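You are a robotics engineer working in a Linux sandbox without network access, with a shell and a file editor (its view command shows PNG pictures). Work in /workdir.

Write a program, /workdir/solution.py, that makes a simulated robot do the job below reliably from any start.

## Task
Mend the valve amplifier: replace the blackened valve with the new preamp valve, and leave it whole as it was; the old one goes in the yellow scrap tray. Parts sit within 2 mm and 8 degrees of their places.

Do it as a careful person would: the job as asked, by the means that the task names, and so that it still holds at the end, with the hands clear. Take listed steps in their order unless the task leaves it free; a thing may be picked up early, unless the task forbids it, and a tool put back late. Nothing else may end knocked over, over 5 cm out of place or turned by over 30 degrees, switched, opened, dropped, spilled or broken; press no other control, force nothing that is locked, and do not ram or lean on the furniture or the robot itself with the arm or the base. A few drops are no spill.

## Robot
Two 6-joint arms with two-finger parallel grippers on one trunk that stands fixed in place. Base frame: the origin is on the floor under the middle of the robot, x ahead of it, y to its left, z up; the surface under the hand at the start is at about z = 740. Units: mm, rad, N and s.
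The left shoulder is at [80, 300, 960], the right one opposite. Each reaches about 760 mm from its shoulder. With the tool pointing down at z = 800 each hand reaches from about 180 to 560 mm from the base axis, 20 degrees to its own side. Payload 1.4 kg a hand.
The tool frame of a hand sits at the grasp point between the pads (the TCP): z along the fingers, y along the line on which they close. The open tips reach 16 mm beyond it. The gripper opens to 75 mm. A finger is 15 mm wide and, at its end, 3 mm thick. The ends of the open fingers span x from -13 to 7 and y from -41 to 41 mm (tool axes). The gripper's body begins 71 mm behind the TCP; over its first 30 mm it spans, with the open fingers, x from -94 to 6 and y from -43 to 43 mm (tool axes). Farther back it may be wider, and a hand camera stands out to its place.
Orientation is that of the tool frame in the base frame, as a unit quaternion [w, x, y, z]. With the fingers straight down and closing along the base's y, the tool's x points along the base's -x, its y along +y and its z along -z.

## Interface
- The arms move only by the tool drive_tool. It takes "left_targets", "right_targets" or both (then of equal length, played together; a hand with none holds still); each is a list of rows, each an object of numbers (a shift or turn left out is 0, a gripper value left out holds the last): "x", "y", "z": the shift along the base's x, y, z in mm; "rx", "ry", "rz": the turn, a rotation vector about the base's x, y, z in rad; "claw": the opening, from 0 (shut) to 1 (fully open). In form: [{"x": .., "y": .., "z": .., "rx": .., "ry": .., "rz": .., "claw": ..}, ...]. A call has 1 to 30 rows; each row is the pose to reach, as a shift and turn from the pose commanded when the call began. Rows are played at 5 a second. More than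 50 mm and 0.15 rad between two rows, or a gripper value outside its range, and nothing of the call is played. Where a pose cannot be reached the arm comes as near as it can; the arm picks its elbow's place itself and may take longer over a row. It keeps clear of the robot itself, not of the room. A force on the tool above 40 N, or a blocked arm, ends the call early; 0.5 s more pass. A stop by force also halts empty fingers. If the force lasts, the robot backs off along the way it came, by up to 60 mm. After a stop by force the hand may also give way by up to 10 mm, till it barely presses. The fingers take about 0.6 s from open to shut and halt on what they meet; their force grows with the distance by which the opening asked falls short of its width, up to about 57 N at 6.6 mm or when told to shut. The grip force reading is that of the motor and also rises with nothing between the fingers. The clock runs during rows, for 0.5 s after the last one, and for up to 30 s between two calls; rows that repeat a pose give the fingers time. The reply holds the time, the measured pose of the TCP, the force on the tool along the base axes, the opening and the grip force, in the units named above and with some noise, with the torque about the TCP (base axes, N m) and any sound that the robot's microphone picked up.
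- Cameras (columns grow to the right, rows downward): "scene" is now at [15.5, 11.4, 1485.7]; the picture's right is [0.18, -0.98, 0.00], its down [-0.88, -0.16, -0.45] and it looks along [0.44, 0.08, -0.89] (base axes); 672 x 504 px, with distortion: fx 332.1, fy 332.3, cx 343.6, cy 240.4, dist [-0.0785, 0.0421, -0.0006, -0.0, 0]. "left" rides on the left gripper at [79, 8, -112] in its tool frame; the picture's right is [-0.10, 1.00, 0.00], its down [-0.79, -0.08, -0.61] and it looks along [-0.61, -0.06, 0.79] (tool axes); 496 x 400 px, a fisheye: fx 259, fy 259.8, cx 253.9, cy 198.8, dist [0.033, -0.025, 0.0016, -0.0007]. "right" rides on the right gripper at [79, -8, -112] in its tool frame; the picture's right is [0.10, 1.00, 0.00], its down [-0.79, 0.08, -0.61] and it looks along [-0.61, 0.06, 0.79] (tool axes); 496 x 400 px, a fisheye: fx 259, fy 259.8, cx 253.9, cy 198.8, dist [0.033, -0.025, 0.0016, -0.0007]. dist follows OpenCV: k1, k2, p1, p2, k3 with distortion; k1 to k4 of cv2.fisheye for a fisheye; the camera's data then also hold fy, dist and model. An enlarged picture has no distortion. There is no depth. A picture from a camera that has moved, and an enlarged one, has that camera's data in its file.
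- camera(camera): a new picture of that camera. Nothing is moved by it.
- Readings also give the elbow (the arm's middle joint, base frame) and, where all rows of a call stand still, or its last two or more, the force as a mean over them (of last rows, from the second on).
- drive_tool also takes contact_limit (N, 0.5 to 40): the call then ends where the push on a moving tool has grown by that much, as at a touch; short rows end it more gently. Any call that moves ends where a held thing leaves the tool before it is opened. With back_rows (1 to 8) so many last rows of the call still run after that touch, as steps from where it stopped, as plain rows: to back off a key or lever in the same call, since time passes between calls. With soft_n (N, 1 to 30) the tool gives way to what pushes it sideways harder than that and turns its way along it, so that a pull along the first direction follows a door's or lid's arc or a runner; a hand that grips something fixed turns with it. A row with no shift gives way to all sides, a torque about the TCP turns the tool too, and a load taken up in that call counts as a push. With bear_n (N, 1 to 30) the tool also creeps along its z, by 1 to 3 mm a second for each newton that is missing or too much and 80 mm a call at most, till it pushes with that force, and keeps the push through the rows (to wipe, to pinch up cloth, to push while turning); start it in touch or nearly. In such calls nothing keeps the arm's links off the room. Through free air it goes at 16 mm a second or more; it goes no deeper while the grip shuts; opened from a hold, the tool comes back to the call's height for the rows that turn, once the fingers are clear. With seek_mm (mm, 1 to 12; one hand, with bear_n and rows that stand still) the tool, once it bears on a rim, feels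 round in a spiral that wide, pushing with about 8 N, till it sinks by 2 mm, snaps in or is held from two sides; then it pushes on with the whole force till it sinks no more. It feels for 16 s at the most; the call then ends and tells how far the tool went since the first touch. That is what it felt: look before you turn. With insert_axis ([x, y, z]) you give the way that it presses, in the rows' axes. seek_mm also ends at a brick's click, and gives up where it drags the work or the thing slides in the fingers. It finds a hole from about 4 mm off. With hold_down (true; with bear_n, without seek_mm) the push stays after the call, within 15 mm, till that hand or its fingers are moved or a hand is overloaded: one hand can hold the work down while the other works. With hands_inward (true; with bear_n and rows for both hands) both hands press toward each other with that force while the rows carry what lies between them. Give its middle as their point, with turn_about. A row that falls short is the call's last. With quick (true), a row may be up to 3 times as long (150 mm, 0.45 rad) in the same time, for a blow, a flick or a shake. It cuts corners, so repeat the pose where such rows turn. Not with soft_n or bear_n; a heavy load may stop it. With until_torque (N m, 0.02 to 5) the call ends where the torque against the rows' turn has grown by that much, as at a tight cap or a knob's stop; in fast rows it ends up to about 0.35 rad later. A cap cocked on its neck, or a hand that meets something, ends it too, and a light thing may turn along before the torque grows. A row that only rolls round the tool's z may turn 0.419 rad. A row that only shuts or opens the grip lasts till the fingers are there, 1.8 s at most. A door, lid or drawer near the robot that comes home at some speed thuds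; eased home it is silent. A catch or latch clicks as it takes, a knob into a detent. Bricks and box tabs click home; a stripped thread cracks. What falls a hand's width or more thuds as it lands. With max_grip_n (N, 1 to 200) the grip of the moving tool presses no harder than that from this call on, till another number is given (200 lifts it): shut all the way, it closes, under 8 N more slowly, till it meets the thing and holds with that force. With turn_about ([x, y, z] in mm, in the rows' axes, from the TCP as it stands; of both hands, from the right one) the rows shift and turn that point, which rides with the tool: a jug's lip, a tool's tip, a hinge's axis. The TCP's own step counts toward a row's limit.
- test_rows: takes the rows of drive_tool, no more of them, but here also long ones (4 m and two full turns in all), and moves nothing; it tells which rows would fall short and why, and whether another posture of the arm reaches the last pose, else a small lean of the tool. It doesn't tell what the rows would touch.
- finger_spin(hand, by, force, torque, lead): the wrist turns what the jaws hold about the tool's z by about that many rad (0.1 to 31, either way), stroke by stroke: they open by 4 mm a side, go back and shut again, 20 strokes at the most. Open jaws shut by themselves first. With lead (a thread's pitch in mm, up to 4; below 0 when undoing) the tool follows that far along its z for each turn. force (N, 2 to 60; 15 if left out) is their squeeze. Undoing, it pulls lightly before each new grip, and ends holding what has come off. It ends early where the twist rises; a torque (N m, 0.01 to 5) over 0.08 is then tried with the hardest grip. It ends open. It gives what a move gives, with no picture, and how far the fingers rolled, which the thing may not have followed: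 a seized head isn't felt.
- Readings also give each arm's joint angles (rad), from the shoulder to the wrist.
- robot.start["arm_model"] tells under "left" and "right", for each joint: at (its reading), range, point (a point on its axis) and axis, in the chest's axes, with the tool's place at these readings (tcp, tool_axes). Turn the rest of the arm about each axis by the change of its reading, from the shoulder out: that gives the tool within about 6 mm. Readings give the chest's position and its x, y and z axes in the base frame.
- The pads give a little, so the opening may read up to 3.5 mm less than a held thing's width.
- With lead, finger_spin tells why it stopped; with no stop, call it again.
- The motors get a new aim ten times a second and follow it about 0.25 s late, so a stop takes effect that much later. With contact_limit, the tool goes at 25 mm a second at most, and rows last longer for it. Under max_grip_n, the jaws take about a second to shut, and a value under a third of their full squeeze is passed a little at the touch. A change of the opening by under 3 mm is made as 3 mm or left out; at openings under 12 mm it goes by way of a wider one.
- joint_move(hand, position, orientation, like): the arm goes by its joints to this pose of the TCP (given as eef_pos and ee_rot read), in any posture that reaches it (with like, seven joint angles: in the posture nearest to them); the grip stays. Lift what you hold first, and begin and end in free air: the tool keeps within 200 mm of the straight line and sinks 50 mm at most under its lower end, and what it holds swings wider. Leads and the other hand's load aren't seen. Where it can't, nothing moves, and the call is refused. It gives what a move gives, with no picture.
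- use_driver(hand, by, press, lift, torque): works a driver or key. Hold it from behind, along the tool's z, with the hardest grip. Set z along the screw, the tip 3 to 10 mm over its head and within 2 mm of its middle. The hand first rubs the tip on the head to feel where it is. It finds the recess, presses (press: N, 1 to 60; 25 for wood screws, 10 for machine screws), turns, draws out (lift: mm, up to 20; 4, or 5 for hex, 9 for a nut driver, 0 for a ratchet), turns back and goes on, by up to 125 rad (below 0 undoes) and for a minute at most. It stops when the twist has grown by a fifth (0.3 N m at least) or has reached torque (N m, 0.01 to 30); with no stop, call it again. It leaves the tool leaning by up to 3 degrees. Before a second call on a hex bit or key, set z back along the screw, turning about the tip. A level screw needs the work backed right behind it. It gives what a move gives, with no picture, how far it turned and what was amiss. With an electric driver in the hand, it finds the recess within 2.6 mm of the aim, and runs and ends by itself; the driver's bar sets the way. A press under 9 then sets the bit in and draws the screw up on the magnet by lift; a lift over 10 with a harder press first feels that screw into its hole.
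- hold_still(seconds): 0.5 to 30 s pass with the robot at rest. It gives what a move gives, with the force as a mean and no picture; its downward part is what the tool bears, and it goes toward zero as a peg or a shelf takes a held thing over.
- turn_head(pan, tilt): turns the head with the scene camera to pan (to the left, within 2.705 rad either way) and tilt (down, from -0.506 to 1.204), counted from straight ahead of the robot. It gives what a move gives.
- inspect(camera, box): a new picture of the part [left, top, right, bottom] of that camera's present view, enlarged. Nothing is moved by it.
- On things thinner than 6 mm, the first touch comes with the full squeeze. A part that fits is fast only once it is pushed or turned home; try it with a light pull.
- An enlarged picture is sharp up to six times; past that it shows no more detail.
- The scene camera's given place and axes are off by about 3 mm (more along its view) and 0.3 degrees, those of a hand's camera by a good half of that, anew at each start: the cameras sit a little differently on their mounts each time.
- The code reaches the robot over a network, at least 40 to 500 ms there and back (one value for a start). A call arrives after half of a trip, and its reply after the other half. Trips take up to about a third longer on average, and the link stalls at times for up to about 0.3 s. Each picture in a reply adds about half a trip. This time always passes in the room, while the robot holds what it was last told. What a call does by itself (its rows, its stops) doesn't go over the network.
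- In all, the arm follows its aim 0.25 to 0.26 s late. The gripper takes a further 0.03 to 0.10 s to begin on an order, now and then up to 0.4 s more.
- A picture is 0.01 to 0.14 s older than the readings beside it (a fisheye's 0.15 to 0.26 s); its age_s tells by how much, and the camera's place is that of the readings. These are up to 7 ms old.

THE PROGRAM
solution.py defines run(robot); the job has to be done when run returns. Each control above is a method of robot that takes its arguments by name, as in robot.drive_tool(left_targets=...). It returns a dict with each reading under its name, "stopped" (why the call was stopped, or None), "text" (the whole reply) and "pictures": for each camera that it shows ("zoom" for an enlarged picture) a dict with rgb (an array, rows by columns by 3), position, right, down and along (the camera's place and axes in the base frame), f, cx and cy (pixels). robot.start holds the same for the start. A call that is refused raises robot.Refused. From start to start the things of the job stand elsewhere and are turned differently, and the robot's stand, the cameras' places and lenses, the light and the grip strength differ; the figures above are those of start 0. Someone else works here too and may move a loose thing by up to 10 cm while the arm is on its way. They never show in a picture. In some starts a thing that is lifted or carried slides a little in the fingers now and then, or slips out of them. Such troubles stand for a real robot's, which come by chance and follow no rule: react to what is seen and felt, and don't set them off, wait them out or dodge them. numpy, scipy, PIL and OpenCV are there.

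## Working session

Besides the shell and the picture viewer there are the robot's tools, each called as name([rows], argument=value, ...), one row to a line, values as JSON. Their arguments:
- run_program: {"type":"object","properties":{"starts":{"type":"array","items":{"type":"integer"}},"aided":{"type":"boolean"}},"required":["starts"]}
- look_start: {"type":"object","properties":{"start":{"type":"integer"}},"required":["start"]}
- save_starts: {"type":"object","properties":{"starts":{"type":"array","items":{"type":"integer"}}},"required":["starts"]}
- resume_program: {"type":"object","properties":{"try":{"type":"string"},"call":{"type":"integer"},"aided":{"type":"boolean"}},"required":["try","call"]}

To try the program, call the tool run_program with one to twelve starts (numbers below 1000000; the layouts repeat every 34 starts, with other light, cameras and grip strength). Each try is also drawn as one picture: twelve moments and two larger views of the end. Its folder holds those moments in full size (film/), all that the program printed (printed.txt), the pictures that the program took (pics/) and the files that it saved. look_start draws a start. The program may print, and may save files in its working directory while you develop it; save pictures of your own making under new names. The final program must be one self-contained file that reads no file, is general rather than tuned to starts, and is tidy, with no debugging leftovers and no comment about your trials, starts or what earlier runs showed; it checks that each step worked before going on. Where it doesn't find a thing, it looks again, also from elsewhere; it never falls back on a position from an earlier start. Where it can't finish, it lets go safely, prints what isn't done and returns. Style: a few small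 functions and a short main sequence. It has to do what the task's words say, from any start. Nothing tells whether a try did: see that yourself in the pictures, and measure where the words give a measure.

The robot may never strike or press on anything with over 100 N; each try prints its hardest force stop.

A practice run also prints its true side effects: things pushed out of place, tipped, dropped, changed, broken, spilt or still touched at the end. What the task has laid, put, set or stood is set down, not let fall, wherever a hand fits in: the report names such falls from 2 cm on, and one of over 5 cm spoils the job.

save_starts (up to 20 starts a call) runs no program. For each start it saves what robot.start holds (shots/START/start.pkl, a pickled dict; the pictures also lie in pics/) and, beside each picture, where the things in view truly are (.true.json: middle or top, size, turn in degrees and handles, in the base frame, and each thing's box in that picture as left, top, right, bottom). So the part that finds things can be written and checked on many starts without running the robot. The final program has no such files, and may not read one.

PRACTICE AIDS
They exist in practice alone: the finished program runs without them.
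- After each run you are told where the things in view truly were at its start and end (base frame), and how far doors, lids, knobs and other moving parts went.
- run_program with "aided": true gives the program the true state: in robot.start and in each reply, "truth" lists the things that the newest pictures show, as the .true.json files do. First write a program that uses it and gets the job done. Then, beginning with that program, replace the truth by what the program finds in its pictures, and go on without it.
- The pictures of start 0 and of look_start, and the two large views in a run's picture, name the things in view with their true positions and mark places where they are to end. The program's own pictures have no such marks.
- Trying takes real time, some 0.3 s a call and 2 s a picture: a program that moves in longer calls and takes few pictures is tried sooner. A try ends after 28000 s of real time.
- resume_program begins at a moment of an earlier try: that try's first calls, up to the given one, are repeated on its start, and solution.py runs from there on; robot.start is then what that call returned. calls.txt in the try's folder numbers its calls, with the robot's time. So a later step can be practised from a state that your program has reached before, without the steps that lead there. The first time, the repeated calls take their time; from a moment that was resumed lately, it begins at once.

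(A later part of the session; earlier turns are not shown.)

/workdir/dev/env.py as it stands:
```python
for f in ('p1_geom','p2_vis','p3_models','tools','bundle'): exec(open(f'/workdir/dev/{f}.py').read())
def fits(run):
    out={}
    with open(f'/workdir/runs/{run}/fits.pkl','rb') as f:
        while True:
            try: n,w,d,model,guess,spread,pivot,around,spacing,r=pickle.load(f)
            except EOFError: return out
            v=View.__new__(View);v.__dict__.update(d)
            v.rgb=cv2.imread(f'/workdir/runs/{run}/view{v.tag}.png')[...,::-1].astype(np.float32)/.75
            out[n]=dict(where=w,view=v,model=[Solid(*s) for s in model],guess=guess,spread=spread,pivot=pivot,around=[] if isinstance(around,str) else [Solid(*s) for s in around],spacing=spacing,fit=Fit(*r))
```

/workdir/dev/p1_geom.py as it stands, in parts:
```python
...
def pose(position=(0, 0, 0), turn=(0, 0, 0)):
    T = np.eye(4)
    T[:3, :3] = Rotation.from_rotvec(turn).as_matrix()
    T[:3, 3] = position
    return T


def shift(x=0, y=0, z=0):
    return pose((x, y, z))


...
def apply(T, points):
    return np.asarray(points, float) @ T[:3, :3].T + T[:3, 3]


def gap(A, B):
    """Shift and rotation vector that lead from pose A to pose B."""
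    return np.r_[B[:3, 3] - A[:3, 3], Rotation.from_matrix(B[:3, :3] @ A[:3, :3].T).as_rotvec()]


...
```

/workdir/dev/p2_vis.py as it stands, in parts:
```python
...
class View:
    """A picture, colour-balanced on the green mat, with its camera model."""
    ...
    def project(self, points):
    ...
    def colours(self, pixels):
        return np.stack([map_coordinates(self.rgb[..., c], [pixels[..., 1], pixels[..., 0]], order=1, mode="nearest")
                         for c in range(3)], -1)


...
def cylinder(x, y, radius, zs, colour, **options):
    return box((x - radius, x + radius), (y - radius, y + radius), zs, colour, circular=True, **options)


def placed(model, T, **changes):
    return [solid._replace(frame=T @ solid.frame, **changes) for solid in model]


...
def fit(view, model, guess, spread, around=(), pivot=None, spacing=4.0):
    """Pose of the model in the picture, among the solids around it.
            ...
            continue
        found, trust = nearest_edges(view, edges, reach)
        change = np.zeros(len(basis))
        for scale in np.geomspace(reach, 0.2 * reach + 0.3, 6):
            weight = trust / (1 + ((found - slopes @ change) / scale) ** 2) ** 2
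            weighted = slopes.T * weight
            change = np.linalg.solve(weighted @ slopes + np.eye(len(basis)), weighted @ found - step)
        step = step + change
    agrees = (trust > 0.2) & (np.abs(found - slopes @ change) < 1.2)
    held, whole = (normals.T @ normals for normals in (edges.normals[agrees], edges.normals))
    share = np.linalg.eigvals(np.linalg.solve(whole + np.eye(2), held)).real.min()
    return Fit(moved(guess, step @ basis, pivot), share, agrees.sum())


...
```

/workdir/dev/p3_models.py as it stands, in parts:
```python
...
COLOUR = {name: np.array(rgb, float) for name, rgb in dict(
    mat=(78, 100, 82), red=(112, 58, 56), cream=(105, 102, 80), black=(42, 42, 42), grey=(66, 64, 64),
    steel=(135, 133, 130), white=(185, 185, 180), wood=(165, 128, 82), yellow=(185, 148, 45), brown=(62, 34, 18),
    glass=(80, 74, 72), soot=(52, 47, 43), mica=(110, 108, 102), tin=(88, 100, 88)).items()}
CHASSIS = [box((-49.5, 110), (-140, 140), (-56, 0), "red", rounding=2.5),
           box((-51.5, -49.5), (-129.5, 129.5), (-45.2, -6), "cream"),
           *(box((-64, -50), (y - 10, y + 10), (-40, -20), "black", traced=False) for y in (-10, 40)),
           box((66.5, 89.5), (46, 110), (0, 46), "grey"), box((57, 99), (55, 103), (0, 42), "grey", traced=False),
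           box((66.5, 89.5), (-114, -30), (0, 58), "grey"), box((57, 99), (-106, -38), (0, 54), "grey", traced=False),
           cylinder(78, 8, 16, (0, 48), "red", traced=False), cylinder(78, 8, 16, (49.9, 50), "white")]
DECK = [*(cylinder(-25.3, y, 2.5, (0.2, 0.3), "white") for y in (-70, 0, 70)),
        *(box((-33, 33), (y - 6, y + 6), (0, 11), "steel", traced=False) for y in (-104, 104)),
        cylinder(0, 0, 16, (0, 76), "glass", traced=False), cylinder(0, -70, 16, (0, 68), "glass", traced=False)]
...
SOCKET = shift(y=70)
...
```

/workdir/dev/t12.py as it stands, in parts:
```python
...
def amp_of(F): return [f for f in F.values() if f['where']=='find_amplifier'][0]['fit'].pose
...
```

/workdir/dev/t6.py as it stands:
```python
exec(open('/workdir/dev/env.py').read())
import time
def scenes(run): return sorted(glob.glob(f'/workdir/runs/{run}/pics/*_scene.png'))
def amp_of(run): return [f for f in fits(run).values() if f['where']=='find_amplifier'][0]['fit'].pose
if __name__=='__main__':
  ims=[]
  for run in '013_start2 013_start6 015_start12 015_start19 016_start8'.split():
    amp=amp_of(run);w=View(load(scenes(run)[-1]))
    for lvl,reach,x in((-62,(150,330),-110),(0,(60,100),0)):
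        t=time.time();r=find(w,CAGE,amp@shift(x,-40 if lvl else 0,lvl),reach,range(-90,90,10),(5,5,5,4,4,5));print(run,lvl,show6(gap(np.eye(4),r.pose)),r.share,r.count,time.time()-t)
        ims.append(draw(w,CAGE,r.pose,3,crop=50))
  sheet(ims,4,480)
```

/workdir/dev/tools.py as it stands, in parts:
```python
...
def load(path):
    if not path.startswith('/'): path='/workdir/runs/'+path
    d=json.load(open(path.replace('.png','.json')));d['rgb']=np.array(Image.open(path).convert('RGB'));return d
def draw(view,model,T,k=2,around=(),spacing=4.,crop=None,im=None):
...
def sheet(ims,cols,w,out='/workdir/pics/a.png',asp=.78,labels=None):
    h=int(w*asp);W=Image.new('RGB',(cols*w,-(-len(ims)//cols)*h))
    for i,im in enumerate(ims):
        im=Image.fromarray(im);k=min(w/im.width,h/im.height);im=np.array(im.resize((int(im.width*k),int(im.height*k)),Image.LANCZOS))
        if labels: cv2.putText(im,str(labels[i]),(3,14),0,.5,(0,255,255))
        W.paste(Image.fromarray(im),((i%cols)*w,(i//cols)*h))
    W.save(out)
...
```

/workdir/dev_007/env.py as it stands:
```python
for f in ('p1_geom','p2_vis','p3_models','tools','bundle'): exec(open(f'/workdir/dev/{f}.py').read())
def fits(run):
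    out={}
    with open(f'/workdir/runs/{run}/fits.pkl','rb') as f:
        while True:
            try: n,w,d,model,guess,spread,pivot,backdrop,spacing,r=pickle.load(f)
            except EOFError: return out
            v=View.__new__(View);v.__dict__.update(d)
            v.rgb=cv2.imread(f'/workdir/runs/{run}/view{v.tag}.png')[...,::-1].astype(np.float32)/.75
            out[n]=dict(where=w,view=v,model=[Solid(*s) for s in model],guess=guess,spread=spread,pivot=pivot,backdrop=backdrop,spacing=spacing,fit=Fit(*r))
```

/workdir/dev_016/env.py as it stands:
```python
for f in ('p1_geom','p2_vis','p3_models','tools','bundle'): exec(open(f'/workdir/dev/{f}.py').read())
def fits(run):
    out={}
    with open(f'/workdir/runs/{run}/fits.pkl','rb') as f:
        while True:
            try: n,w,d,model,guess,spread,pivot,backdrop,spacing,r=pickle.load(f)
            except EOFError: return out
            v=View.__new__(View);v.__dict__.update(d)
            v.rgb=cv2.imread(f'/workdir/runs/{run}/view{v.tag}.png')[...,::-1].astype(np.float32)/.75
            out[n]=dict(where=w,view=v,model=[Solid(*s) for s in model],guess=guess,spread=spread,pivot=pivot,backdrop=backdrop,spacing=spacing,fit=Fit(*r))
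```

View /workdir/pics/a.png

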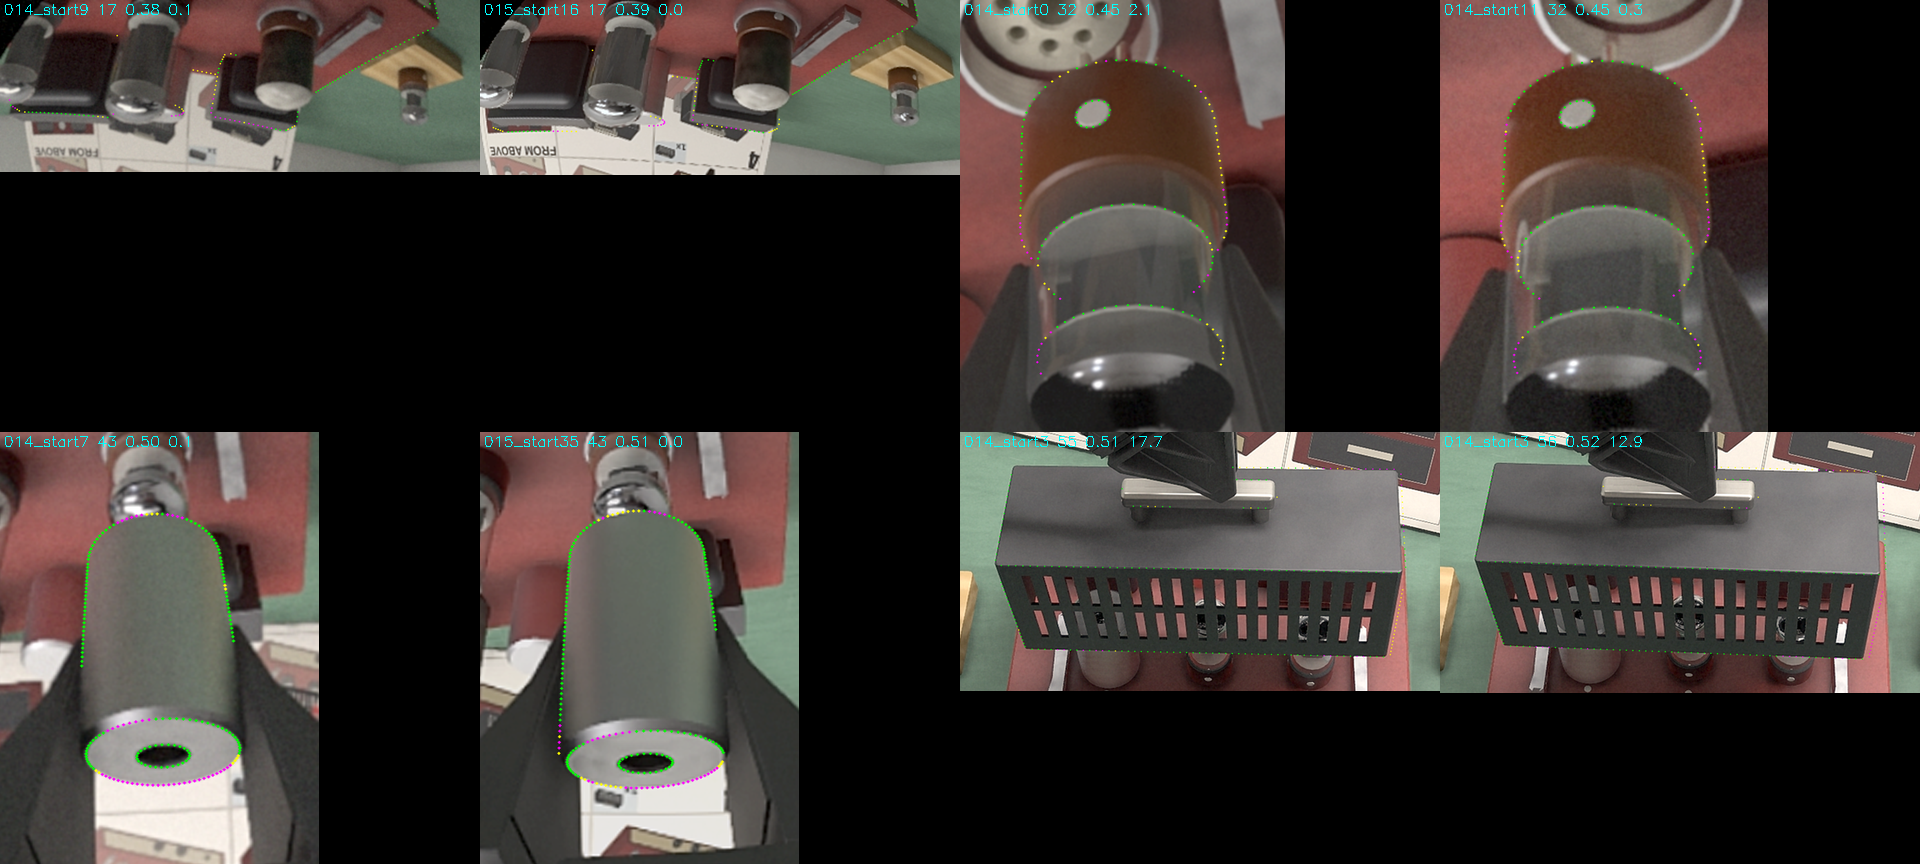

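```bash
cd /workdir && python3 - <<'E'
p='dev/p2_vis.py';s=open(p).read()
s=s.replace("""    agrees = (trust > 0.2) & (np.abs(found - slopes @ change) < 1.2)
""","""    agrees = (trust > 0.2) & (np.abs(found - slopes @ change) < max(1.2, 0.4 * view.f[0] / np.linalg.norm(T[:3, 3] - view.eye)))
""")
open(p,'w').write(s)
E
cat > dev/t14.py <<'E'
__name__='x';exec(open('/workdir/dev/t12.py').read())
COLOUR['rust']=np.array([110,65,46.])
OLD=[cylinder(0,0,15.7,(0,19.5),'brown'),cylinder(0,0,14,(19.5,49),'soot'),cylinder(0,0,13.5,(47,56),'white',rounding=4.4)]
ims=[]
for run,ns in(('014_start0',(16,17,18)),('015_start16',(16,18))):
    F=fits(run)
    for n in ns:
        f=F[n];T=f['fit'].pose@SOCKET
        ims.append(draw(f['view'],OLD,T,6,placed(CHASSIS+DECK,f['fit'].pose),1.5,crop=15))
        for z in(12,35,54): print(run,n,z,f['view'].colours(f['view'].project(apply(T,[(-14,0,z) if z<50 else (-5,0,56)])))[0],end='')
        print()
__name__='x';exec(open('/workdir/dev/t6.py').read())
run='016_start0';amp=amp_of(run);z=View(load(sorted(glob.glob(f'/workdir/runs/{run}/pics/*_zoom.png'))[-1]),View(load(scenes(run)[-1])).gain)
ims.append(draw(z,OLD,amp@SOCKET,8,placed(CHASSIS+DECK,amp),1.5,crop=15))
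sheet(ims,6,320,asp=1.4)
E
python3 dev/t14.py
```

```text
014_start0 16 12 [35.83 20.88 15.01]014_start0 16 35 [19.32 15.04 11.13]014_start0 16 54 [152.08 147.92 136.5 ]
014_start0 17 12 [36.96 22.29 17.42]014_start0 17 35 [11.27 10.75  7.34]014_start0 17 54 [139.71 136.11 124.74]
014_start0 18 12 [61.63 52.88 50.85]014_start0 18 35 [11.84 10.84  8.87]014_start0 18 54 [89.61 86.53 81.37]
015_start16 16 12 [29.75 16.19  8.73]015_start16 16 35 [15.75 14.1  10.42]015_start16 16 54 [175.27 169.21 157.31]
015_start16 18 12 [85.01 78.01 74.01]015_start16 18 35 [12.33 11.15  9.35]015_start16 18 54 [121.76 116.36 105.83]
```

View /workdir/pics/a.png

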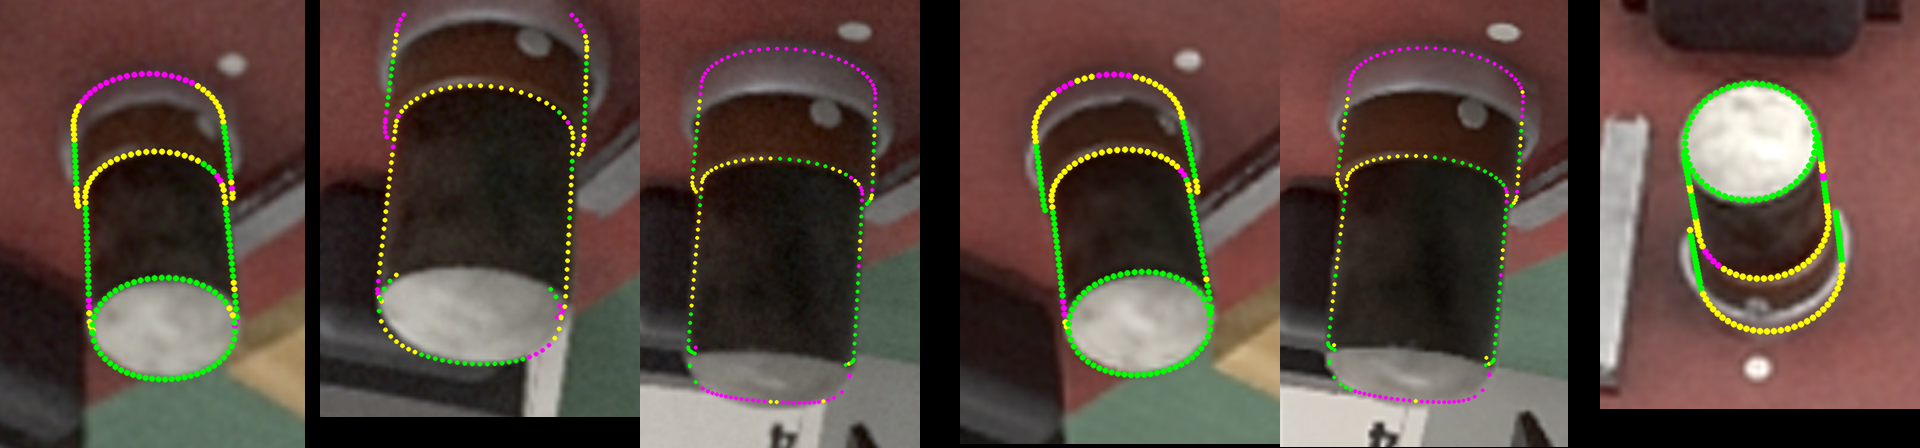

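```bash
cd /workdir && cat > dev/t15.py <<'E'
__name__='x';exec(open('/workdir/dev/t12.py').read())
COLOUR['rust']=np.array([110,65,46.]);COLOUR['char']=np.array([30,25,22.])
OLD=[cylinder(0,0,15.7,(0,20),'brown'),cylinder(0,0,13.7,(20,51),'char'),cylinder(0,0,13.5,(50,55.5),'white',rounding=2.7)]
RING=[cylinder(0,70,18.1,(0,8.9),'glass',traced=False)]
runs=[r for r in sorted(os.listdir('/workdir/runs')) if r[:3] in('014','015')]
res=collections.defaultdict(list)
for run in runs:
    k=collections.Counter();F=fits(run);amp=amp_of(F);prev=None
    for n,f in F.items():
        k[f['where']]+=1
        if f['where'] not in('anchor<take<take_off<scrap_old_valve','anchor<scrap_old_valve') or k[f['where']]>3: continue
        w=f['where']+(str(k[f['where']]) if 'take<' in f['where'] else '')
        hand=placed(f['model'][-7:],f['guess'])
        r=fit(f['view'],CHASSIS+DECK+RING+placed(OLD,SOCKET),f['guess'],f['spread'],hand,f['pivot'])
        res[w].append((r.share,r.count,np.linalg.norm(gap(r.pose@SOCKET@shift(z=45),f['fit'].pose@SOCKET@shift(z=45))[:3]),np.linalg.norm(gap(r.pose@SOCKET@shift(z=45),f['guess']@SOCKET@shift(z=45))[:3]),np.linalg.norm(gap(f['fit'].pose@SOCKET@shift(z=45),f['guess']@SOCKET@shift(z=45))[:3])))
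for w,l in res.items():
    l=np.array(l);print('%-45s'%w,len(l),np.percentile(l[:,0],[0,10,50]),np.percentile(l[:,1],[0,50]),*[np.percentile(l[:,k],[50,100]) for k in(2,3,4)])
E
python3 dev/t15.py
```

```text
anchor<scrap_old_valve                        24 [0.6  0.65 0.78] [214. 265.] [0.16 0.32] [10.32 24.47] [10.42 24.39]
anchor<take<take_off<scrap_old_valve1         20 [0.56 0.59 0.65] [111. 133.] [ 1.62 13.16] [3.54 6.72] [ 4.18 11.55]
anchor<take<take_off<scrap_old_valve2         20 [0.6  0.64 0.68] [120.  166.5] [ 0.26 10.74] [ 2.15 14.46] [ 2.29 14.52]
anchor<take<take_off<scrap_old_valve3         20 [0.62 0.64 0.7 ] [156.  168.5] [0.26 1.27] [1.66 7.65] [1.59 7.74]
```

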